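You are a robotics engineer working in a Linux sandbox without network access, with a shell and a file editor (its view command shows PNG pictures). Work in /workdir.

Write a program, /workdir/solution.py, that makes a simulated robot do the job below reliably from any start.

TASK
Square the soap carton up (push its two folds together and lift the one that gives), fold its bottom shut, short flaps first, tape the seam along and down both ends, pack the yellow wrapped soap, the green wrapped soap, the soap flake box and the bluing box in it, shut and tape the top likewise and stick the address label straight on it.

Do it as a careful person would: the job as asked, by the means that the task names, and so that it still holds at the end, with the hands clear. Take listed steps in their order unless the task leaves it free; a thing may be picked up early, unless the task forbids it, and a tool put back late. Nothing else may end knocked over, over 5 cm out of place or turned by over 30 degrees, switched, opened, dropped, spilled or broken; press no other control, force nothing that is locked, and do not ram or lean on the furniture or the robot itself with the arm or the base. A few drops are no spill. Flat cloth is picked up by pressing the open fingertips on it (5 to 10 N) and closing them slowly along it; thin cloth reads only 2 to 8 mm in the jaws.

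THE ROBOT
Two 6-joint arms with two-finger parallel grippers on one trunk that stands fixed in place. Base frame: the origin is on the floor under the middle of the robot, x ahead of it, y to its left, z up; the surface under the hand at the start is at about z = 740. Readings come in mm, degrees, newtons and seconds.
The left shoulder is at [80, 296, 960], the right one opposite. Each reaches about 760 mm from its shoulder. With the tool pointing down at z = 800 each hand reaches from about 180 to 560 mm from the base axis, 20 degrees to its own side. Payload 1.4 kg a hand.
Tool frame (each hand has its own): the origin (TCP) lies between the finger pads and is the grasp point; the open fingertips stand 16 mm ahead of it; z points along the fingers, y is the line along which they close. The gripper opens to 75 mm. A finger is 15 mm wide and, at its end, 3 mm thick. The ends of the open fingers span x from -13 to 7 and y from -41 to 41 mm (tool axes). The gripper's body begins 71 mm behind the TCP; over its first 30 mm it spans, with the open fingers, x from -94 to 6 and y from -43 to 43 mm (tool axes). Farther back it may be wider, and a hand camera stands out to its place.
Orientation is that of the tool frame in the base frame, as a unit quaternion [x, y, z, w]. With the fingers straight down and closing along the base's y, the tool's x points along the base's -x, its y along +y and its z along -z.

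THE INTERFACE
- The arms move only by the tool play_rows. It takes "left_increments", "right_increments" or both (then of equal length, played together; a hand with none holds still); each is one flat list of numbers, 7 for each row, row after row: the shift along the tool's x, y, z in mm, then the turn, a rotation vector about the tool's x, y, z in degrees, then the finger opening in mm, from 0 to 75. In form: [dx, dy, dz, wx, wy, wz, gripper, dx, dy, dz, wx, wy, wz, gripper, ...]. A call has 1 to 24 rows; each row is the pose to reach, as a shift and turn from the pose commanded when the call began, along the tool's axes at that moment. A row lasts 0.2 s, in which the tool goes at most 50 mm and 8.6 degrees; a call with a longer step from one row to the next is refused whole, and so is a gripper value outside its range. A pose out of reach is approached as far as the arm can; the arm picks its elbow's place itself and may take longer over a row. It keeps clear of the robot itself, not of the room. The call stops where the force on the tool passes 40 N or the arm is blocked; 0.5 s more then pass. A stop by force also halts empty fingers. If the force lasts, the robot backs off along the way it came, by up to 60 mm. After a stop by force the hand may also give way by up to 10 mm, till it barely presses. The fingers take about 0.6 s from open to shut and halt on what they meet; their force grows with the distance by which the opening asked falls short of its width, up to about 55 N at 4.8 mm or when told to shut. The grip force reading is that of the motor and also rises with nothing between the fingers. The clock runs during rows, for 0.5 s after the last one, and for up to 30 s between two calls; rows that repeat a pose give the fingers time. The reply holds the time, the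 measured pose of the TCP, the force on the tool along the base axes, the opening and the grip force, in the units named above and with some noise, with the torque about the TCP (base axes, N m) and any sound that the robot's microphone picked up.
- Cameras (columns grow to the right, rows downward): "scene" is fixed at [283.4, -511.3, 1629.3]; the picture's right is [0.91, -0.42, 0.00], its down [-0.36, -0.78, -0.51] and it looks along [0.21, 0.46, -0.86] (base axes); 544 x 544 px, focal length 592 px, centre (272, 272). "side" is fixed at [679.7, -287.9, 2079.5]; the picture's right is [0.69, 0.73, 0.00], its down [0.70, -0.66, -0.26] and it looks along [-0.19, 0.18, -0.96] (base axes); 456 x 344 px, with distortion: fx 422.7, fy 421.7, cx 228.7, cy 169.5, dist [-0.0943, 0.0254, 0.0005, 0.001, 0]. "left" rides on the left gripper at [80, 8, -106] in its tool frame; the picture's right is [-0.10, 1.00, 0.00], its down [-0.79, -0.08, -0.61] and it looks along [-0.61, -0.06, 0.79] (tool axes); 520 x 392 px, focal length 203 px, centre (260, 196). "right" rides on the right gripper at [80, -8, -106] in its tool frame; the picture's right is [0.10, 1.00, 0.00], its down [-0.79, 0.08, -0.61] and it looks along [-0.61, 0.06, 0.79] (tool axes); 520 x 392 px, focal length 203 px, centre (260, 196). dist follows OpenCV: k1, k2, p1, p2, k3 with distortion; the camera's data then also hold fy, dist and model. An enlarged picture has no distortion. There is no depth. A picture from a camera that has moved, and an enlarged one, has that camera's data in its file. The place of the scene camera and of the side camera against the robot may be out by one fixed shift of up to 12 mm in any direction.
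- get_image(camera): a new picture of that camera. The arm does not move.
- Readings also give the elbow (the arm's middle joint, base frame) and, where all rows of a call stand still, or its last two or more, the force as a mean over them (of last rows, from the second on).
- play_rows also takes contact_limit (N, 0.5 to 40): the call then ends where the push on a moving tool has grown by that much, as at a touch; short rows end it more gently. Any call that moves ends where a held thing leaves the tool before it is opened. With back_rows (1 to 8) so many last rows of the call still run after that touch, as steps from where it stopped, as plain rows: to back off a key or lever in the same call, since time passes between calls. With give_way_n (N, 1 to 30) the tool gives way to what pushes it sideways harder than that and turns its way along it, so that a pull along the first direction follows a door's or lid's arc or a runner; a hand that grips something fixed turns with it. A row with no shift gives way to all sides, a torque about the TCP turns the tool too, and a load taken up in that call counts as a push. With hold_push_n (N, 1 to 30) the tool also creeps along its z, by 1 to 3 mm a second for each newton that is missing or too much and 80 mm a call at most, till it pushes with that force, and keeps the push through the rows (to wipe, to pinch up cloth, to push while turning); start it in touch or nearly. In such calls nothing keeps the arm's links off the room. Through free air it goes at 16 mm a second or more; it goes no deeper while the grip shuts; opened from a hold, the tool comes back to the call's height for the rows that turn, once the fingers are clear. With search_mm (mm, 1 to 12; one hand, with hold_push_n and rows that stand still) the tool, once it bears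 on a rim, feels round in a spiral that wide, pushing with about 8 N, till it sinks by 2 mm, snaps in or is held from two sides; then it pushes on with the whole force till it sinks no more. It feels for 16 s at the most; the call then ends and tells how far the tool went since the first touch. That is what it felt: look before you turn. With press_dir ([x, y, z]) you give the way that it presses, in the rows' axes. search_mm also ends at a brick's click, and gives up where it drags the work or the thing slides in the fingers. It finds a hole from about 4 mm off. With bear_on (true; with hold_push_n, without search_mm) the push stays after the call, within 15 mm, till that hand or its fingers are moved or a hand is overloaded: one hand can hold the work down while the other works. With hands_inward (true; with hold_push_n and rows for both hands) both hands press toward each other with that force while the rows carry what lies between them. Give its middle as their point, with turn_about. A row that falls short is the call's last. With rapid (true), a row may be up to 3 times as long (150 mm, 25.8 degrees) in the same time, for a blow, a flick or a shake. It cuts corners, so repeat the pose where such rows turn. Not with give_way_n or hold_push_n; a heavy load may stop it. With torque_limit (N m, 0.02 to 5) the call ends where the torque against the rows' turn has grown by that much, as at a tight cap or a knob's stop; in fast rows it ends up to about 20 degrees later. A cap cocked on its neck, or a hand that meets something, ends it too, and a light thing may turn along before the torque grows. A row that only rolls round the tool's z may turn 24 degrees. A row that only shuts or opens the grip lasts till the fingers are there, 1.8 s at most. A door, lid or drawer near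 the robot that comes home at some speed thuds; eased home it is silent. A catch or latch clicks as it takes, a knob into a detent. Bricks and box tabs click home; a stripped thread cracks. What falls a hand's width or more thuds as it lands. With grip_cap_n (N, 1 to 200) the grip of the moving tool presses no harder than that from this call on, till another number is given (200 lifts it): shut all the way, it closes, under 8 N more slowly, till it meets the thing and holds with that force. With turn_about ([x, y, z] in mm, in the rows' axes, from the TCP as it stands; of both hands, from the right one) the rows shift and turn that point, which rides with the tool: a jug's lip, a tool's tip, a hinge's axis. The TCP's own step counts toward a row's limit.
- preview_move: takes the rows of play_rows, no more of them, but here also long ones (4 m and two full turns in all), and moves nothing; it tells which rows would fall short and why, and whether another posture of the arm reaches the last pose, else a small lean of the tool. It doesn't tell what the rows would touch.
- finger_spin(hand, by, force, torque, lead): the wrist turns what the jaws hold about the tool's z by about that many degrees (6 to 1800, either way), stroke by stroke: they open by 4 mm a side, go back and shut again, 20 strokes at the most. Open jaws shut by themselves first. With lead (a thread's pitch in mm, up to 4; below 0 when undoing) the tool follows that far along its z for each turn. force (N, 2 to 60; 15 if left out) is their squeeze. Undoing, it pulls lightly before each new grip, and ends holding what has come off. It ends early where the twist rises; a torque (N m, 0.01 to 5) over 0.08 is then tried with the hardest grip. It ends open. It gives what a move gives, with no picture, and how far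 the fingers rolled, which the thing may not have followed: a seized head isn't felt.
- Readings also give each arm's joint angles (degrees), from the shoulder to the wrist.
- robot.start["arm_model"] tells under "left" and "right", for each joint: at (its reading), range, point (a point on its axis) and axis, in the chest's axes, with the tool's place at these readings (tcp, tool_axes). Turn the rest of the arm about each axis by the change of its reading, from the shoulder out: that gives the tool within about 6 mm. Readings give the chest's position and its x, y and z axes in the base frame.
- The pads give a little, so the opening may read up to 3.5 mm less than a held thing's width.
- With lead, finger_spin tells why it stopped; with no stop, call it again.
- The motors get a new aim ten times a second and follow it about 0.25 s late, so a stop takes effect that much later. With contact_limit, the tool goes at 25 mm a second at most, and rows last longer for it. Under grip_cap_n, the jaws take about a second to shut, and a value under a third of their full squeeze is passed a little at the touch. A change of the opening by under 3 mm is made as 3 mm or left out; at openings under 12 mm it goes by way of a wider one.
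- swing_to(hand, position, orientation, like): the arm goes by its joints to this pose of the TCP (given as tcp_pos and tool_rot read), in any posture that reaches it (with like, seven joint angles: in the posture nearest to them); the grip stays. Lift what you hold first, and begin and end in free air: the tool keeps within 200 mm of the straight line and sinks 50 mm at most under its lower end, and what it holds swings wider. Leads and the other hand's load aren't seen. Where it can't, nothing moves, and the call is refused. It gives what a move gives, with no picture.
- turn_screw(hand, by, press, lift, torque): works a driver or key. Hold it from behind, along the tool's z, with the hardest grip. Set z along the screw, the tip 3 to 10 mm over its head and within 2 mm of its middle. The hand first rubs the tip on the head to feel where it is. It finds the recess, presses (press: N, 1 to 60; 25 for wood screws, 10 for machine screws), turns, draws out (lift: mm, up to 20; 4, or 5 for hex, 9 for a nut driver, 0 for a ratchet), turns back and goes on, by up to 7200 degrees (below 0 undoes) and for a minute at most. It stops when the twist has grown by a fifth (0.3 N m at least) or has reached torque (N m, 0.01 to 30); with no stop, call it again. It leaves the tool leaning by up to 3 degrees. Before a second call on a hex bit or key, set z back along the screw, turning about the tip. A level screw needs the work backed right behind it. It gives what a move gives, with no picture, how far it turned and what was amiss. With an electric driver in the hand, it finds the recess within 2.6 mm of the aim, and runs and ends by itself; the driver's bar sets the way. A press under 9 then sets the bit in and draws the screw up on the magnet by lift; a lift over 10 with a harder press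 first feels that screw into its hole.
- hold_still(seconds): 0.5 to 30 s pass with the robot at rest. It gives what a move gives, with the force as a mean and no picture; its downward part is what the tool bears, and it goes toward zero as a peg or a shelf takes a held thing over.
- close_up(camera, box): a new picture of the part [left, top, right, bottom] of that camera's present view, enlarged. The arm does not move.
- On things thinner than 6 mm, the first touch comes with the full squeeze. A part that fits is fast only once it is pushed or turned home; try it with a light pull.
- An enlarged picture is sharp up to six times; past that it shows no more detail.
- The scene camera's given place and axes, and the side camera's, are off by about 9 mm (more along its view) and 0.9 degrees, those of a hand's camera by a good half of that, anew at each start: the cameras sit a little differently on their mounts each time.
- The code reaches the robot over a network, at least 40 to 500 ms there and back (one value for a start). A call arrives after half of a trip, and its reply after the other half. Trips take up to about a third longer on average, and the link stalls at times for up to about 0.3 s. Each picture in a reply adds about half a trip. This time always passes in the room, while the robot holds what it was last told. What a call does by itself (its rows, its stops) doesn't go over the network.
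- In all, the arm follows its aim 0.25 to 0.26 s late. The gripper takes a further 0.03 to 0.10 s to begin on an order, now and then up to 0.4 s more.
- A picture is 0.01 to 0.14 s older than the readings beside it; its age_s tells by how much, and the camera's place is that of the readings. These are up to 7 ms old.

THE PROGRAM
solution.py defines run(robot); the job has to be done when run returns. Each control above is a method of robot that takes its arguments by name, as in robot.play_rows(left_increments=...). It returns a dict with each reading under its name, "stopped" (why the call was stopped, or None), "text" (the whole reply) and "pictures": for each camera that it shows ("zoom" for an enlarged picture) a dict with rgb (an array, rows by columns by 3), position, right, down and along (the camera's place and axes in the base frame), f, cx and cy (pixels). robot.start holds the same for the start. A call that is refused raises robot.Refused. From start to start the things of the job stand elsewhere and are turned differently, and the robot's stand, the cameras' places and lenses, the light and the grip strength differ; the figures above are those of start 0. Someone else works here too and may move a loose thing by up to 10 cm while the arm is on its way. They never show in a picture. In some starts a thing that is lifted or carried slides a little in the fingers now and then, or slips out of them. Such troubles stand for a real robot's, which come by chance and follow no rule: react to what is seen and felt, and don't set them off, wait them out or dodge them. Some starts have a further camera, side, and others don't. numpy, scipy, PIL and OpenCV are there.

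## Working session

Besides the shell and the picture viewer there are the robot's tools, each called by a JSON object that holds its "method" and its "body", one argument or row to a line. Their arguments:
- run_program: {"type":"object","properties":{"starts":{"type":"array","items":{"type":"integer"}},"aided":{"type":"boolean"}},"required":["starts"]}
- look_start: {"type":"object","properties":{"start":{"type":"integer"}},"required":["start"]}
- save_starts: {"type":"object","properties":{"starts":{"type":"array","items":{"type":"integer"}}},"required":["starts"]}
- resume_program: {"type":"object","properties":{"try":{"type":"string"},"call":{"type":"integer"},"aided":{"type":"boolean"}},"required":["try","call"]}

Start 0 reads:
time_s: 0.0
left_tcp_pos: [317.1, 235.5, 1004.0]
left_tool_rot: [0.0, 1.0, 0.0, 0.0]
left_ft_force: [0.5, 0.3, -0.2]
left_moment: [-0.01, -0.01, -0.04]
left_opening: 75.1
left_gripper_force: 0.0
left_joint angles: [12.1, 8.0, 0.0, 90.6, 81.4, 90.0, 12.1]
left_elbow: [114.9, 288.0, 1221.1]
right_tcp_pos: [270.8, -17.3, 958.0]
right_tool_rot: [-0.004, 1.0, 0.002, -0.003]
right_ft_force: [0.1, 1.0, -0.3]
right_moment: [0.05, 0.02, -0.04]
right_opening: 75.1
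right_gripper_force: 0.0
right_joint angles: [47.8, 24.3, 0.0, 80.0, 75.7, 89.6, 47.5]
right_elbow: [146.9, -205.0, 1201.0]
chest position: [-0.1, -0.1, 960.1]
chest axes: [[1.0, 0.0004, 0.0], [-0.0004, 1.0, 0.0], [0.0, 0.0, 1.0]]
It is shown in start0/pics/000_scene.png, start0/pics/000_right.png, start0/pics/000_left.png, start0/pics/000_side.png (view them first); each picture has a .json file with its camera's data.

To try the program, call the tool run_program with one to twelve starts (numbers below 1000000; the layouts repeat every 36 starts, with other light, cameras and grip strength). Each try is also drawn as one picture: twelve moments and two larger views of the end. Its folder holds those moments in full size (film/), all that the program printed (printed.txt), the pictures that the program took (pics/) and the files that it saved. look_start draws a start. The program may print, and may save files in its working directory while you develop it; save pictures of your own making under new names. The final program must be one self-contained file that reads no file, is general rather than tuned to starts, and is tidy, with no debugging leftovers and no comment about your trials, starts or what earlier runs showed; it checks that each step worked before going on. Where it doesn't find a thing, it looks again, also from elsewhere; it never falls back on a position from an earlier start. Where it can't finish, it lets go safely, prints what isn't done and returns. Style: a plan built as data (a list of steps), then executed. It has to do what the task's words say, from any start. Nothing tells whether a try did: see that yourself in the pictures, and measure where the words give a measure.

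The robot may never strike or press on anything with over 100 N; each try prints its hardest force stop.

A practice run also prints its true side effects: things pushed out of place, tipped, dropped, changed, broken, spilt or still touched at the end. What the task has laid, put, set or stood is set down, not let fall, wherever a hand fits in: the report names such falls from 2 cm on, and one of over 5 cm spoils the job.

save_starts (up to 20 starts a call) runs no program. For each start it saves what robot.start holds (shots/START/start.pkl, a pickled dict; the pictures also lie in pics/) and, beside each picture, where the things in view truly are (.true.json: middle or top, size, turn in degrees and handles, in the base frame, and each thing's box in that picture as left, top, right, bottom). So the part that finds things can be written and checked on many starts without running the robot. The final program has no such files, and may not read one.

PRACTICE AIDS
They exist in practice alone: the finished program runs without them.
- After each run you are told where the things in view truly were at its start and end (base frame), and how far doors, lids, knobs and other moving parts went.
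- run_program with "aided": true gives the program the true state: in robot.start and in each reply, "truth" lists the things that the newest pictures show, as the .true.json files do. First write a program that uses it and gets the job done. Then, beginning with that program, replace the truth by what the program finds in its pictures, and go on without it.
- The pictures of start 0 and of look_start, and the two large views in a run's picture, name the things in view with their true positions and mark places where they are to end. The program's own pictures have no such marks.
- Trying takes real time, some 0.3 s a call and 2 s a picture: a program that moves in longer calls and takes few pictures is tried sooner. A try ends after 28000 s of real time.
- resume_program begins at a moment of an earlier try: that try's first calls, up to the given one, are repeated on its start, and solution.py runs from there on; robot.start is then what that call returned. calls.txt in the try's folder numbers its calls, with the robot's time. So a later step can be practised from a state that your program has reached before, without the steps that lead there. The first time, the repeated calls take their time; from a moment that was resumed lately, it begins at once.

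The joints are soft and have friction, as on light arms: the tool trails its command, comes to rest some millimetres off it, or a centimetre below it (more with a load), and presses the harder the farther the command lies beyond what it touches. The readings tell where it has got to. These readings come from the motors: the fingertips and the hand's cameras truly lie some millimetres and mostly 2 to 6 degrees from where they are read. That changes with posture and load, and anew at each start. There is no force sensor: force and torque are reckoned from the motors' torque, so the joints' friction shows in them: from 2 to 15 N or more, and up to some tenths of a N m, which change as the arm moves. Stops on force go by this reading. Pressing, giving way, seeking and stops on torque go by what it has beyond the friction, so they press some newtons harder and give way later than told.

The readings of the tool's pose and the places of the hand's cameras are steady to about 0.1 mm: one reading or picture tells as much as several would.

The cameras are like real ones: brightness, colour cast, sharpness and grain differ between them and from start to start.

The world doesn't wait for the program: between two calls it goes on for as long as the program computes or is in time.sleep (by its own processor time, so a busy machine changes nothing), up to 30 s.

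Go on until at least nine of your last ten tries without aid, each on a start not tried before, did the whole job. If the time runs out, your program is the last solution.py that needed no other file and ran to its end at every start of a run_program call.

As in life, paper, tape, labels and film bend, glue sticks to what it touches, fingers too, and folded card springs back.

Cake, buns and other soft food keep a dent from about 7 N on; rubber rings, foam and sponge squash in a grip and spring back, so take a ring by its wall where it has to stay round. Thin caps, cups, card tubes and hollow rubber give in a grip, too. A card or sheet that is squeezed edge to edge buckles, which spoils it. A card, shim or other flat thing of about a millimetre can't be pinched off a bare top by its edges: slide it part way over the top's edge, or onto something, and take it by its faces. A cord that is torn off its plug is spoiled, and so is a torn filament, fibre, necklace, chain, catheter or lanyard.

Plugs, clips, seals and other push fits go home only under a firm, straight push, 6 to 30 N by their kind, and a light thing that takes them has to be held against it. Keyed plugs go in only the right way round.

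```bash
cd /workdir; ls -laR . | head -50; nproc; free -g; python3 -c "import sys; print(sys.version)"; pip list 2>/dev/null | head -50
```

```text
.:
total 16
drwxr-xr-x  4 agent agent 4096 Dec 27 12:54 .
drwxr-xr-x 22 root  root  4096 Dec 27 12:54 ..
drwxr-xr-x  2 agent agent 4096 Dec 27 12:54 pics
drwxr-xr-x  3 agent agent 4096 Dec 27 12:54 start0

./pics:
total 8
drwxr-xr-x 2 agent agent 4096 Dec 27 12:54 .
drwxr-xr-x 4 agent agent 4096 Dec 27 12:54 ..

./start0:
total 12
drwxr-xr-x 3 agent agent 4096 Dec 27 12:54 .
drwxr-xr-x 4 agent agent 4096 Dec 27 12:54 ..
drwxr-xr-x 2 agent agent 4096 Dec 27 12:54 pics

./start0/pics:
total 1344
drwxr-xr-x 2 agent agent   4096 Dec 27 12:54 .
drwxr-xr-x 3 agent agent   4096 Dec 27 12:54 ..
-rw-r--r-- 1 agent agent    198 Jan  1  1970 000_left.json
-rw-r--r-- 1 agent agent 317826 Jan  1  1970 000_left.png
-rw-r--r-- 1 agent agent    196 Jan  1  1970 000_right.json
-rw-r--r-- 1 agent agent 286815 Jan  1  1970 000_right.png
-rw-r--r-- 1 agent agent    197 Jan  1  1970 000_scene.json
-rw-r--r-- 1 agent agent 479723 Jan  1  1970 000_scene.png
-rw-r--r-- 1 agent agent    272 Jan  1  1970 000_side.json
-rw-r--r-- 1 agent agent 254918 Jan  1  1970 000_side.png
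2
               total        used        free      shared  buff/cache   available
Mem:               3           0           3           0           0           3
Swap:              0           0           0
3.13.15 (main, Aug  5 2026, 12:25:43) [GCC 15.3.0]
```

View /workdir/start0/pics/000_scene.png

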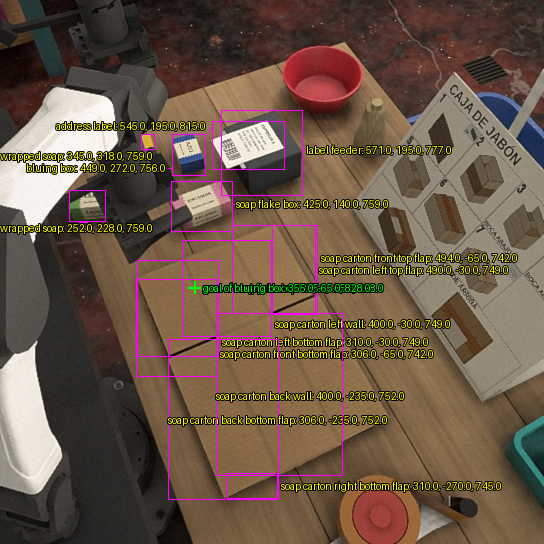

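View /workdir/start0/pics/000_right.png

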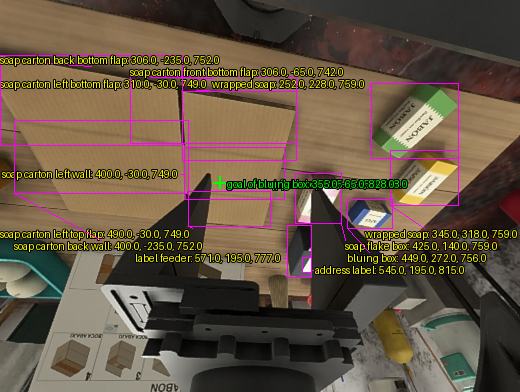

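View /workdir/start0/pics/000_left.png

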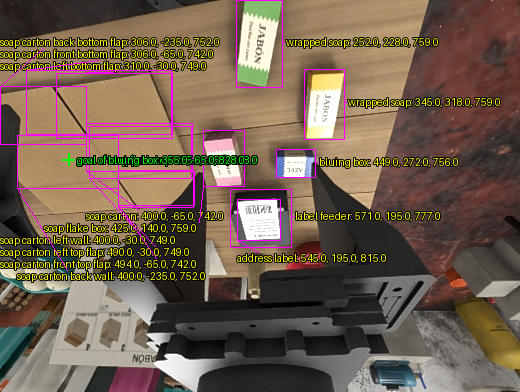

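View /workdir/start0/pics/000_side.png

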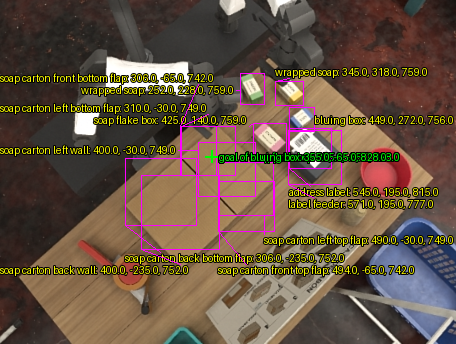

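{"method": "save_starts", "body": {
  "starts": [0,1,2,3,4,5,6,7,8,9,10,11,12,13,14,15,16,17,18,19]
}}

```text
shots/0: start.pkl, pics/000_scene.true.json, pics/000_right.true.json, pics/000_left.true.json, pics/000_side.true.json
shots/1: start.pkl, pics/000_scene.true.json, pics/000_right.true.json, pics/000_left.true.json, pics/000_side.true.json
shots/2: start.pkl, pics/000_scene.true.json, pics/000_right.true.json, pics/000_left.true.json, pics/000_side.true.json
shots/3: start.pkl, pics/000_scene.true.json, pics/000_right.true.json, pics/000_left.true.json, pics/000_side.true.json
shots/4: start.pkl, pics/000_scene.true.json, pics/000_right.true.json, pics/000_left.true.json, pics/000_side.true.json
shots/5: start.pkl, pics/000_scene.true.json, pics/000_right.true.json, pics/000_left.true.json, pics/000_side.true.json
shots/6: start.pkl, pics/000_scene.true.json, pics/000_right.true.json, pics/000_left.true.json, pics/000_side.true.json
shots/7: start.pkl, pics/000_scene.true.json, pics/000_right.true.json, pics/000_left.true.json, pics/000_side.true.json
shots/8: start.pkl, pics/000_scene.true.json, pics/000_right.true.json, pics/000_left.true.json, pics/000_side.true.json
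shots/9: start.pkl, pics/000_scene.true.json, pics/000_right.true.json, pics/000_left.true.json, pics/000_side.true.json
shots/10: start.pkl, pics/000_scene.true.json, pics/000_right.true.json, pics/000_left.true.json, pics/000_side.true.json
shots/11: start.pkl, pics/000_scene.true.json, pics/000_right.true.json, pics/000_left.true.json, pics/000_side.true.json
shots/12: start.pkl, pics/000_scene.true.json, pics/000_right.true.json, pics/000_left.true.json, pics/000_side.true.json
shots/13: start.pkl, pics/000_scene.true.json, pics/000_right.true.json, pics/000_left.true.json, pics/000_side.true.json
shots/14: start.pkl, pics/000_scene.true.json, pics/000_right.true.json, pics/000_left.true.json, pics/000_side.true.json
shots/15: start.pkl, pics/000_scene.true.json, pics/000_right.true.json, pics/000_left.true.json, pics/000_side.true.json
shots/16: start.pkl, pics/000_scene.true.json, pics/000_right.true.json, pics/000_left.true.json, pics/000_side.true.json
shots/17: start.pkl, pics/000_scene.true.json, pics/000_right.true.json, pics/000_left.true.json, pics/000_side.true.json
shots/18: start.pkl, pics/000_scene.true.json, pics/000_right.true.json, pics/000_left.true.json, pics/000_side.true.json
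shots/19: start.pkl, pics/000_scene.true.json, pics/000_right.true.json, pics/000_left.true.json, pics/000_side.true.json
```

```bash
cd /workdir; cat start0/pics/*.json; ls -R shots | head -40
```

```text
{"position": [236.9, 243.4, 1110.2], "right": [0.0977, 0.9953, -0.0004], "down": [0.7864, -0.0769, 0.6129], "along": [0.6099, -0.0602, -0.7901], "f": 203.3, "cx": 260.0, "cy": 196.0, "age_s": 0.027}{"position": [191.9, -26.1, 1065.5], "right": [-0.1047, 0.9945, 0.0039], "down": [0.7896, 0.0808, 0.6083], "along": [0.6046, 0.0668, -0.7937], "f": 203.3, "cx": 260.0, "cy": 196.0, "age_s": 0.037}{"position": [283.4, -511.3, 1629.3], "right": [0.9065, -0.4222, 0.0], "down": [-0.3643, -0.7822, -0.5053], "along": [0.2134, 0.4581, -0.8629], "f": 592.1, "cx": 272.0, "cy": 272.0, "age_s": 0.039}{"position": [679.7, -287.9, 2079.5], "right": [0.6871, 0.7265, 0.0], "down": [0.7006, -0.6626, -0.2649], "along": [-0.1925, 0.182, -0.9643], "f": 422.7, "cx": 228.7, "cy": 169.5, "fy": 421.7, "dist": [-0.0943, 0.0254, 0.0005, 0.001, 0], "model": "radial", "age_s": 0.023}shots:
0
1
10
11
12
13
14
15
16
17
18
19
2
3
4
5
6
7
8
9

shots/0:
pics
start.pkl

shots/0/pics:
000_left.json
000_left.png
000_left.true.json
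000_right.json
000_right.png
000_right.true.json
000_scene.json
000_scene.png
000_scene.true.json
000_side.json
000_side.png
000_side.true.json
```

{"method": "save_starts", "body": {
  "starts": [20,21,22,23,24,25,26,27,28,29,30,31,32,33,34,35]
}}

```text
shots/20: start.pkl, pics/000_scene.true.json, pics/000_right.true.json, pics/000_left.true.json, pics/000_side.true.json
shots/21: start.pkl, pics/000_scene.true.json, pics/000_right.true.json, pics/000_left.true.json, pics/000_side.true.json
shots/22: start.pkl, pics/000_scene.true.json, pics/000_right.true.json, pics/000_left.true.json, pics/000_side.true.json
shots/23: start.pkl, pics/000_scene.true.json, pics/000_right.true.json, pics/000_left.true.json, pics/000_side.true.json
shots/24: start.pkl, pics/000_scene.true.json, pics/000_right.true.json, pics/000_left.true.json, pics/000_side.true.json
shots/25: start.pkl, pics/000_scene.true.json, pics/000_right.true.json, pics/000_left.true.json, pics/000_side.true.json
shots/26: start.pkl, pics/000_scene.true.json, pics/000_right.true.json, pics/000_left.true.json, pics/000_side.true.json
shots/27: start.pkl, pics/000_scene.true.json, pics/000_right.true.json, pics/000_left.true.json, pics/000_side.true.json
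shots/28: start.pkl, pics/000_scene.true.json, pics/000_right.true.json, pics/000_left.true.json, pics/000_side.true.json
shots/29: start.pkl, pics/000_scene.true.json, pics/000_right.true.json, pics/000_left.true.json, pics/000_side.true.json
shots/30: start.pkl, pics/000_scene.true.json, pics/000_right.true.json, pics/000_left.true.json, pics/000_side.true.json
shots/31: start.pkl, pics/000_scene.true.json, pics/000_right.true.json, pics/000_left.true.json, pics/000_side.true.json
shots/32: start.pkl, pics/000_scene.true.json, pics/000_right.true.json, pics/000_left.true.json, pics/000_side.true.json
shots/33: start.pkl, pics/000_scene.true.json, pics/000_right.true.json, pics/000_left.true.json, pics/000_side.true.json
shots/34: start.pkl, pics/000_scene.true.json, pics/000_right.true.json, pics/000_left.true.json, pics/000_side.true.json
shots/35: start.pkl, pics/000_scene.true.json, pics/000_right.true.json, pics/000_left.true.json, pics/000_side.true.json
```

```bash
cd /workdir; python3 -c "
import json
for c in ['side','scene']:
    d=json.load(open(f'shots/0/pics/000_{c}.true.json'))
    print(type(d))
    for t in (d if isinstance(d,list) else d.items()): print(t)
import pickle
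s=pickle.load(open('shots/0/start.pkl','rb'))
for k,v in s.items():
    if k!='pictures': print(k, v)
"
```

```text
<class 'dict'>
('time_s', 0.0)
('things', [{'name': 'soap carton', 'centre': [400.0, -65.0, 742.0], 'size': [240.0, 101.0, 4.0], 'yaw': -90.0, 'tilt': 0, 'foot_top_z': [740.0, 743.0]}, {'name': 'wrapped soap', 'centre': [345.0, 318.0, 759.0], 'size': [95.0, 44.0, 38.0], 'yaw': -5.0, 'tilt': 0, 'foot_top_z': [740.0, 778.0], 'box': [275, 81, 303, 105]}, {'name': 'soap carton inside', 'top': [355.0, -65.0, 828.0], 'size': [228.0, 158.0], 'yaw': -90.0}, {'name': 'wrapped soap', 'centre': [252.0, 228.0, 759.0], 'size': [95.0, 44.0, 38.0], 'yaw': -19.0, 'tilt': 0, 'foot_top_z': [740.0, 778.0], 'box': [240, 73, 264, 104]}, {'name': 'soap flake box', 'centre': [425.0, 140.0, 759.0], 'size': [100.0, 52.0, 38.0], 'yaw': 0.0, 'tilt': 0, 'foot_top_z': [740.0, 778.0], 'box': [253, 123, 286, 156]}, {'name': 'bluing box', 'centre': [449.0, 272.0, 756.0], 'size': [70.0, 46.0, 32.0], 'yaw': -96.0, 'tilt': 0, 'foot_top_z': [740.0, 772.0], 'box': [289, 107, 314, 131]}, {'name': 'address label', 'centre': [545.0, 195.0, 815.0], 'size': [76.0, 114.0, 0.0], 'yaw': -90.0, 'tilt': 0, 'foot_top_z': [814.0, 816.0], 'box': [289, 128, 331, 168]}, {'name': 'soap carton left bottom flap', 'centre': [310.0, -30.0, 749.0], 'handles': [[275.0, -57.0, 750.0]], 'moves': 'turns', 'axis': [0.0, -1.0, 0.03], 'pivot': [353.0, -30.0, 749.0], 'now': 0.0, 'shut_open': [90.0, 0.0], 'box': [181, 126, 235, 175]}, {'name': 'soap carton front bottom flap', 'centre': [306.0, -65.0, 742.0], 'handles': [[271.0, -26.0, 742.0]], 'moves': 'turns', 'axis': [0.0, 1.0, 0.0], 'pivot': [349.0, -65.0, 742.0], 'now': 0.0, 'shut_open': [90.0, 0.0], 'box': [180, 126, 216, 175]}, {'name': 'soap carton left wall', 'centre':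 [400.0, -30.0, 749.0], 'moves': 'turns', 'axis': [-1.0, 0.0, 0.0], 'pivot': [400.0, -115.0, 750.0], 'now': 2.0, 'shut_open': [90.0, 0.0], 'box': [198, 142, 255, 196]}, {'name': 'soap carton left top flap', 'centre': [490.0, -30.0, 749.0], 'handles': [[525.0, -30.0, 749.0]], 'moves': 'turns', 'axis': [0.0, 1.0, -0.03], 'pivot': [447.0, -30.0, 749.0], 'now': 0.0, 'shut_open': [90.0, 0.0], 'box': [218, 162, 273, 215]}, {'name': 'soap carton back bottom flap', 'centre': [306.0, -235.0, 752.0], 'handles': [[272.0, -274.0, 752.0]], 'moves': 'turns', 'axis': [0.0, -1.0, 0.0], 'pivot': [349.0, -235.0, 752.0], 'now': 0.0, 'shut_open': [90.0, 0.0], 'box': [125, 158, 196, 225]}, {'name': 'soap carton front top flap', 'centre': [494.0, -65.0, 742.0], 'handles': [[529.0, -65.0, 742.0]], 'moves': 'turns', 'axis': [0.0, -1.0, 0.0], 'pivot': [451.0, -65.0, 742.0], 'now': 0.0, 'shut_open': [90.0, 0.0], 'box': [218, 181, 274, 231]}, {'name': 'soap carton back wall', 'centre': [400.0, -235.0, 752.0], 'moves': 'turns', 'axis': [-1.0, 0.0, 0.0], 'pivot': [400.0, -355.0, 750.0], 'now': 178.0, 'shut_open': [90.0, 0.0], 'box': [141, 175, 219, 249]}, {'name': 'soap carton right bottom flap', 'centre': [310.0, -270.0, 745.0], 'handles': [[275.0, -243.0, 744.0]], 'moves': 'turns', 'axis': [0.0, 1.0, -0.03], 'pivot': [353.0, -270.0, 745.0], 'now': -0.0, 'shut_open': [90.0, 0.0]}, {'name': 'label feeder', 'centre': [571.0, 195.0, 777.0], 'size': [120.0, 118.0, 75.0], 'yaw': -90.0, 'tilt': 0, 'foot_top_z': [740.0, 815.0], 'box': [288, 130, 341, 184]}])
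<class 'dict'>
('time_s', 0.0)
('things', [{'name': 'soap carton', 'centre': [400.0, -65.0, 742.0], 'size': [240.0, 101.0, 4.0], 'yaw': -90.0, 'tilt': 0, 'foot_top_z': [740.0, 743.0]}, {'name': 'wrapped soap', 'centre': [345.0, 318.0, 759.0], 'size': [95.0, 44.0, 38.0], 'yaw': -5.0, 'tilt': 0, 'foot_top_z': [740.0, 778.0], 'box': [141, 134, 154, 149]}, {'name': 'soap carton inside', 'top': [355.0, -65.0, 828.0], 'size': [228.0, 158.0], 'yaw': -90.0}, {'name': 'wrapped soap', 'centre': [252.0, 228.0, 759.0], 'size': [95.0, 44.0, 38.0], 'yaw': -19.0, 'tilt': 0, 'foot_top_z': [740.0, 778.0], 'box': [69, 190, 105, 221]}, {'name': 'soap flake box', 'centre': [425.0, 140.0, 759.0], 'size': [100.0, 52.0, 38.0], 'yaw': 0.0, 'tilt': 0, 'foot_top_z': [740.0, 778.0], 'box': [171, 181, 232, 231]}, {'name': 'bluing box', 'centre': [449.0, 272.0, 756.0], 'size': [70.0, 46.0, 32.0], 'yaw': -96.0, 'tilt': 0, 'foot_top_z': [740.0, 772.0], 'box': [172, 134, 205, 175]}, {'name': 'address label', 'centre': [545.0, 195.0, 815.0], 'size': [76.0, 114.0, 0.0], 'yaw': -90.0, 'tilt': 0, 'foot_top_z': [814.0, 816.0], 'box': [212, 121, 284, 169]}, {'name': 'soap carton left bottom flap', 'centre': [310.0, -30.0, 749.0], 'handles': [[275.0, -57.0, 750.0]], 'moves': 'turns', 'axis': [0.0, -1.0, 0.03], 'pivot': [353.0, -30.0, 749.0], 'now': 0.0, 'shut_open': [90.0, 0.0], 'box': [137, 260, 218, 356]}, {'name': 'soap carton front bottom flap', 'centre': [306.0, -65.0, 742.0], 'handles': [[271.0, -26.0, 742.0]], 'moves': 'turns', 'axis': [0.0, 1.0, 0.0], 'pivot': [349.0, -65.0, 742.0], 'now': 0.0, 'shut_open': [90.0, 0.0], 'box': [136, 279, 216, 376]}, {'name': 'soap carton left wall', 'centre': [400.0, -30.0, 749.0], 'moves': 'turns', 'axis': [-1.0, 0.0, 0.0], 'pivot': [400.0, -115.0, 750.0], 'now': 2.0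, 'shut_open': [90.0, 0.0], 'box': [182, 240, 271, 336]}, {'name': 'soap carton left top flap', 'centre': [490.0, -30.0, 749.0], 'handles': [[525.0, -30.0, 749.0]], 'moves': 'turns', 'axis': [0.0, 1.0, -0.03], 'pivot': [447.0, -30.0, 749.0], 'now': 0.0, 'shut_open': [90.0, 0.0], 'box': [232, 225, 315, 313]}, {'name': 'soap carton back bottom flap', 'centre': [306.0, -235.0, 752.0], 'handles': [[272.0, -274.0, 752.0]], 'moves': 'turns', 'axis': [0.0, -1.0, 0.0], 'pivot': [349.0, -235.0, 752.0], 'now': 0.0, 'shut_open': [90.0, 0.0], 'box': [168, 339, 278, 499]}, {'name': 'soap carton front top flap', 'centre': [494.0, -65.0, 742.0], 'handles': [[529.0, -65.0, 742.0]], 'moves': 'turns', 'axis': [0.0, -1.0, 0.0], 'pivot': [451.0, -65.0, 742.0], 'now': 0.0, 'shut_open': [90.0, 0.0], 'box': [272, 225, 317, 314]}, {'name': 'soap carton back wall', 'centre': [400.0, -235.0, 752.0], 'moves': 'turns', 'axis': [-1.0, 0.0, 0.0], 'pivot': [400.0, -355.0, 750.0], 'now': 178.0, 'shut_open': [90.0, 0.0], 'box': [216, 313, 342, 475]}, {'name': 'soap carton right bottom flap', 'centre': [310.0, -270.0, 745.0], 'handles': [[275.0, -243.0, 744.0]], 'moves': 'turns', 'axis': [0.0, 1.0, -0.03], 'pivot': [353.0, -270.0, 745.0], 'now': -0.0, 'shut_open': [90.0, 0.0], 'box': [227, 473, 277, 498]}, {'name': 'label feeder', 'centre': [571.0, 195.0, 777.0], 'size': [120.0, 118.0, 75.0], 'yaw': -90.0, 'tilt': 0, 'foot_top_z': [740.0, 815.0], 'box': [221, 110, 302, 195]}])
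stopped None
text time_s: 0.0
left_tcp_pos: [317.1, 235.5, 1004.0]
left_tool_rot: [0.0, 1.0, 0.0, 0.0]
left_ft_force: [0.5, 0.3, -0.2]
left_moment: [-0.01, -0.01, -0.04]
left_opening: 75.1
left_gripper_force: 0.0
left_joint angles: [12.1, 8.0, 0.0, 90.6, 81.4, 90.0, 12.1]
left_elbow: [114.9, 288.0, 1221.1]
right_tcp_pos: [270.8, -17.3, 958.0]
right_tool_rot: [-0.004, 1.0, 0.002, -0.003]
right_ft_force: [0.1, 1.0, -0.3]
right_moment: [0.05, 0.02, -0.04]
right_opening: 75.1
right_gripper_force: 0.0
right_joint angles: [47.8, 24.3, 0.0, 80.0, 75.7, 89.6, 47.5]
right_elbow: [146.9, -205.0, 1201.0]
chest position: [-0.1, -0.1, 960.1]
chest axes: [[1.0, 0.0004, 0.0], [-0.0004, 1.0, 0.0], [0.0, 0.0, 1.0]]
time_s 0.0
left_tcp_pos [317.1, 235.5, 1004.0]
left_tool_rot [0.0, 1.0, 0.0, 0.0]
left_ft_force [0.5, 0.3, -0.2]
left_moment [-0.01, -0.01, -0.04]
left_opening 75.1
left_gripper_force 0.0
left_joint angles [12.1, 8.0, 0.0, 90.6, 81.4, 90.0, 12.1]
left_elbow [114.9, 288.0, 1221.1]
right_tcp_pos [270.8, -17.3, 958.0]
right_tool_rot [-0.004, 1.0, 0.002, -0.003]
right_ft_force [0.1, 1.0, -0.3]
right_moment [0.05, 0.02, -0.04]
right_opening 75.1
right_gripper_force 0.0
right_joint angles [47.8, 24.3, 0.0, 80.0, 75.7, 89.6, 47.5]
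right_elbow [146.9, -205.0, 1201.0]
chest position [-0.1, -0.1, 960.1]
chest axes [[1.0, 0.0004, 0.0], [-0.0004, 1.0, 0.0], [0.0, 0.0, 1.0]]
arm_model {'left': {'at': [12.15, 7.97, 0.0, 90.56, 81.42, 89.99, 12.09], 'range': [[-148.0, 173.0], [-88.0, 118.0], [0.0, 0.0], [2.0, 175.0], [-88.0, 88.0], [2.0, 178.0], [-118.0, 118.0]], 'point': [[60.0, 300.0, -40.9], [79.5, 295.8, 0.0], [79.5, 295.8, 0.0], [115.3, 288.1, 261.5], [360.9, 235.2, 284.4], [399.6, 226.9, 210.5], [361.0, 235.2, 175.1]], 'axis': [[0.0, 0.0, -1.0], [0.2104, 0.9776, 0.0], [0.0, 0.0, 0.0], [0.2104, 0.9776, 0.0], [0.2104, 0.9776, 0.0], [0.9776, -0.2104, 0.0008], [-0.0007, 0.0004, 1.0]], 'slides': [False, False, False, False, False, False, False], 'tcp': [317.1, 235.2, 44.1], 'tool_axes': [[-1.0, 0.0011, -0.0007], [0.0011, 1.0, -0.0004], [0.0007, -0.0004, -1.0]]}, 'right': {'at': [47.82, 24.33, 0.0, 80.02, 75.71, 89.64, 47.47], 'range': [[-148.0, 173.0], [-88.0, 118.0], [0.0, 0.0], [2.0, 175.0], [-88.0, 88.0], [2.0, 178.0], [-118.0, 118.0]], 'point': [[60.0, -300.0, -40.9], [73.4, -285.2, 0.0], [73.4, -285.2, 0.0], [146.4, -204.6, 240.6], [315.8, -17.6, 238.0], [342.3, 11.6, 163.9], [315.6, -17.6, 128.7]], 'axis': [[0.0, 0.0, 1.0], [-0.7411, 0.6714, 0.0], [0.0, 0.0, 0.0], [-0.7411, 0.6714, 0.0], [-0.7411, 0.6714, 0.0], [-0.6714, -0.7411, 0.001], [-0.0053, 0.0034, -1.0]], 'slides': [False, False, False, False, False, False, False], 'tcp': [270.9, -17.4, -2.1], 'tool_axes': [[-1.0, -0.0061, 0.0052], [-0.0061, 1.0, 0.0035], [-0.0053, 0.0034, -1.0]]}}
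```

```bash
cd /workdir; mkdir -p dev; cat > dev/mont.py <<'E'
import pickle, numpy as np, cv2, sys
def load(i): return pickle.load(open(f'/workdir/shots/{i}/start.pkl','rb'))
if __name__=='__main__':
    for k in range(3):
        ims=[]
        for i in range(12*k,12*k+12):
            s=load(i); im=s['pictures']['scene']['rgb'].copy()
            im=cv2.resize(im,(480,480))
            cv2.putText(im,str(i),(5,25),0,0.9,(255,255,0),2)
            ims.append(im)
        M=np.vstack([np.hstack(ims[r*4:r*4+4]) for r in range(3)])
        cv2.imwrite(f'/workdir/dev/m{k}.png',M[...,::-1])
    for i in range(36):
        s=load(i); p=s['pictures']; print(i,list(p), p['scene']['rgb'].shape, p['scene']['position'],p['scene']['along'],p['scene']['f'], s['left_tcp_pos'], s['right_tcp_pos'], s['chest position'])
E
python3 dev/mont.py
```

```text
0 ['scene', 'right', 'left', 'side'] (544, 544, 3) [ 283.4 -511.3 1629.3] [ 0.2134  0.4581 -0.8629] 592.1 [317.1, 235.5, 1004.0] [270.8, -17.3, 958.0] [-0.1, -0.1, 960.1]
1 ['scene', 'right', 'left', 'side'] (544, 544, 3) [ 162.2 -709.4 1436.7] [ 0.3128  0.6525 -0.6903] 565.7 [311.6, 120.7, 957.9] [252.3, -100.7, 1012.8] [-0.0, -0.0, 959.9]
2 ['scene', 'right', 'left', 'side'] (544, 544, 3) [ 124.9 -810.4 1448.7] [ 0.3061  0.6797 -0.6666] 491.6 [254.9, 102.6, 1014.7] [371.8, -190.6, 957.6] [0.0, 0.1, 960.0]
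3 ['scene', 'right', 'left', 'side'] (544, 544, 3) [ 178.7 -706.4 1514.1] [ 0.3121  0.513  -0.7996] 531.3 [325.5, 81.6, 958.8] [332.8, -214.4, 958.3] [0.1, 0.0, 960.0]
4 ['scene', 'right', 'left', 'side'] (544, 544, 3) [   -5.7 -1395.5  1946. ] [ 0.294   0.7023 -0.6483] 747.3 [293.3, 412.2, 955.5] [310.1, -244.8, 958.1] [-0.0, -0.0, 960.0]
5 ['scene', 'right', 'left', 'side'] (544, 544, 3) [ 338.1 -636.1 1602. ] [ 0.1687  0.5633 -0.8088] 495.2 [237.9, 496.4, 955.6] [269.0, -54.1, 957.2] [-0.0, -0.0, 959.9]
6 ['scene', 'right', 'left', 'side'] (544, 544, 3) [ 113.1  363.6 1710.2] [ 0.289  -0.5185 -0.8047] 645.7 [294.1, 412.8, 957.7] [328.0, -218.3, 958.1] [0.1, 0.1, 959.9]
7 ['scene', 'right', 'left', 'side'] (544, 544, 3) [ 284.9 -657.9 1496.1] [ 0.1789  0.6336 -0.7527] 507.1 [342.5, 241.9, 1008.1] [266.9, -60.4, 957.3] [-0.1, -0.1, 960.0]
8 ['scene', 'right', 'left', 'side'] (544, 544, 3) [ 179.   510.7 1647.6] [ 0.2924 -0.5466 -0.7847] 725.0 [258.3, 466.3, 1010.1] [318.1, -104.5, 958.1] [0.0, -0.1, 959.9]
9 ['scene', 'right', 'left', 'side'] (544, 544, 3) [1020.  -299.8 1510.8] [-0.6544  0.2351 -0.7187] 619.4 [356.7, 170.8, 958.4] [356.5, -168.4, 957.5] [0.1, -0.2, 960.0]
10 ['scene', 'right', 'left', 'side'] (544, 544, 3) [ 222.3 -719.  1545.3] [ 0.2311  0.5323 -0.8144] 578.0 [276.6, 449.7, 956.2] [346.4, -187.5, 957.9] [-0.0, -0.1, 960.0]
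11 ['scene', 'right', 'left', 'side'] (544, 544, 3) [ 378.4  833.9 1853. ] [ 0.0343 -0.672  -0.7397] 747.3 [278.5, 440.3, 957.6] [296.1, -154.8, 990.0] [-0.2, -0.1, 959.9]
12 ['scene', 'right', 'left', 'side'] (544, 544, 3) [ 309.3 -815.4 1460.9] [ 0.2014  0.6888 -0.6964] 569.4 [280.2, 434.0, 955.7] [289.3, -165.4, 992.2] [0.1, 0.0, 960.1]
13 ['scene', 'right', 'left', 'side'] (544, 544, 3) [ 153.4 -750.7 1389.1] [ 0.3889  0.686  -0.615 ] 482.5 [259.1, 469.8, 1002.5] [316.0, -104.5, 957.5] [0.1, 0.1, 960.1]
14 ['scene', 'right', 'left', 'side'] (544, 544, 3) [ 282.2  519.7 1702.1] [ 0.1857 -0.5727 -0.7985] 663.0 [264.6, 461.7, 981.6] [347.8, -186.2, 958.8] [0.2, 0.1, 959.8]
15 ['scene', 'right', 'left', 'side'] (544, 544, 3) [ 158.2  475.4 1680. ] [ 0.2789 -0.5198 -0.8075] 649.2 [258.6, 465.9, 1002.9] [296.0, -154.8, 979.1] [0.1, -0.1, 959.9]
16 ['scene', 'right', 'left', 'side'] (544, 544, 3) [ 261.3 -841.4 1420.3] [ 0.2124  0.7099 -0.6716] 518.7 [355.4, 174.7, 958.0] [308.7, -127.7, 958.1] [0.0, 0.0, 960.1]
17 ['scene', 'right', 'left', 'side'] (544, 544, 3) [ 263.7 -757.2 1528.6] [ 0.1997  0.5625 -0.8023] 512.8 [263.2, 79.0, 1014.8] [313.2, -239.5, 957.4] [0.0, -0.0, 960.0]
18 ['scene', 'right', 'left', 'side'] (544, 544, 3) [ 219.1 -621.7 1550.4] [ 0.3344  0.5274 -0.781 ] 560.7 [304.4, 132.7, 982.0] [305.0, -136.1, 958.0] [-0.0, -0.1, 960.0]
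19 ['scene', 'right', 'left', 'side'] (544, 544, 3) [   75.5 -1011.4  1761.4] [ 0.355   0.6152 -0.704 ] 650.8 [296.3, 405.6, 954.4] [329.7, -215.6, 957.5] [-0.2, -0.0, 960.1]
20 ['scene', 'right', 'left', 'side'] (544, 544, 3) [ 249.5 -945.3 1772.7] [ 0.2355  0.6221 -0.7467] 747.3 [305.7, 138.5, 959.0] [312.4, -121.0, 958.8] [-0.1, 0.0, 959.9]
21 ['scene', 'right', 'left', 'side'] (544, 544, 3) [1022.8   19.4 1531.5] [-0.6436 -0.1608 -0.7482] 584.8 [314.3, 112.0, 958.7] [307.3, -131.0, 996.8] [-0.0, -0.1, 960.0]
22 ['scene', 'right', 'left', 'side'] (544, 544, 3) [ 361.2 -560.4 1569.4] [ 0.161  0.523 -0.837] 519.3 [297.2, 149.6, 1017.4] [261.8, -79.0, 999.3] [-0.1, -0.0, 960.1]
23 ['scene', 'right', 'left', 'side'] (544, 544, 3) [ -170.3 -1290.4  2017.8] [ 0.3705  0.6296 -0.6829] 747.3 [297.8, 402.6, 956.1] [329.9, -218.2, 957.9] [-0.1, -0.1, 960.1]
24 ['scene', 'right', 'left', 'side'] (544, 544, 3) [ 287.3 -690.2 1502.6] [ 0.2045  0.6441 -0.7371] 560.4 [252.0, 477.5, 1011.3] [325.8, -80.9, 957.9] [0.1, -0.1, 959.9]
25 ['scene', 'right', 'left', 'side'] (544, 544, 3) [ 126.   395.3 1699.5] [ 0.2633 -0.4159 -0.8705] 446.0 [270.7, 453.8, 955.6] [285.4, -170.9, 1020.6] [0.0, -0.0, 960.2]
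26 ['scene', 'right', 'left', 'side'] (544, 544, 3) [  -36.  -1021.9  1656.6] [ 0.418   0.6149 -0.6687] 747.3 [316.8, 102.5, 959.4] [321.3, -229.5, 957.8] [0.1, -0.0, 960.2]
27 ['scene', 'right', 'left', 'side'] (544, 544, 3) [ 135.4 -757.9 1420.7] [ 0.3816  0.6284 -0.6778] 492.7 [309.8, 128.2, 957.7] [306.7, -130.6, 957.6] [0.2, -0.1, 960.0]
28 ['scene', 'right', 'left', 'side'] (544, 544, 3) [ 103.3 -842.9 1366.6] [ 0.4026  0.6748 -0.6185] 535.4 [311.5, 106.3, 957.4] [346.4, -188.3, 957.1] [-0.0, 0.2, 959.9]
29 ['scene', 'right', 'left', 'side'] (544, 544, 3) [ 141.4 -907.8 1454.8] [ 0.2634  0.7072 -0.6561] 476.7 [322.8, 82.1, 960.1] [356.3, -253.4, 958.5] [0.3, -0.0, 960.0]
30 ['scene', 'right', 'left', 'side'] (544, 544, 3) [ 134.2  420.8 1680.9] [ 0.2019 -0.4747 -0.8567] 493.0 [296.6, 402.9, 956.5] [299.9, -256.1, 957.7] [-0.1, 0.0, 960.2]
31 ['scene', 'right', 'left', 'side'] (544, 544, 3) [ 181.8  492.3 1664.8] [ 0.1927 -0.4934 -0.8482] 498.2 [283.8, 430.5, 957.3] [345.0, -190.7, 958.4] [-0.0, -0.0, 959.8]
32 ['scene', 'right', 'left', 'side'] (544, 544, 3) [ 348.9 -857.9 1446.4] [ 0.1044  0.71   -0.6964] 497.7 [316.9, 96.6, 957.2] [282.4, -178.2, 1007.0] [-0.1, -0.1, 960.0]
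33 ['scene', 'right', 'left', 'side'] (544, 544, 3) [  72.2 -751.7 1530.8] [ 0.3019  0.5332 -0.7903] 476.4 [287.3, 426.9, 984.6] [308.4, -244.7, 1023.8] [0.1, 0.1, 960.0]
34 ['scene', 'right', 'left', 'side'] (544, 544, 3) [ 240.2 -821.8 1413.3] [ 0.3746  0.6942 -0.6146] 517.6 [273.4, 450.0, 1018.8] [305.0, -135.6, 1011.7] [-0.2, 0.2, 959.9]
35 ['scene', 'right', 'left', 'side'] (544, 544, 3) [ 246.6 -794.6 1484.3] [ 0.2823  0.6952 -0.661 ] 464.0 [266.3, 454.0, 993.4] [307.1, -128.3, 957.9] [-0.0, 0.1, 959.9]
```

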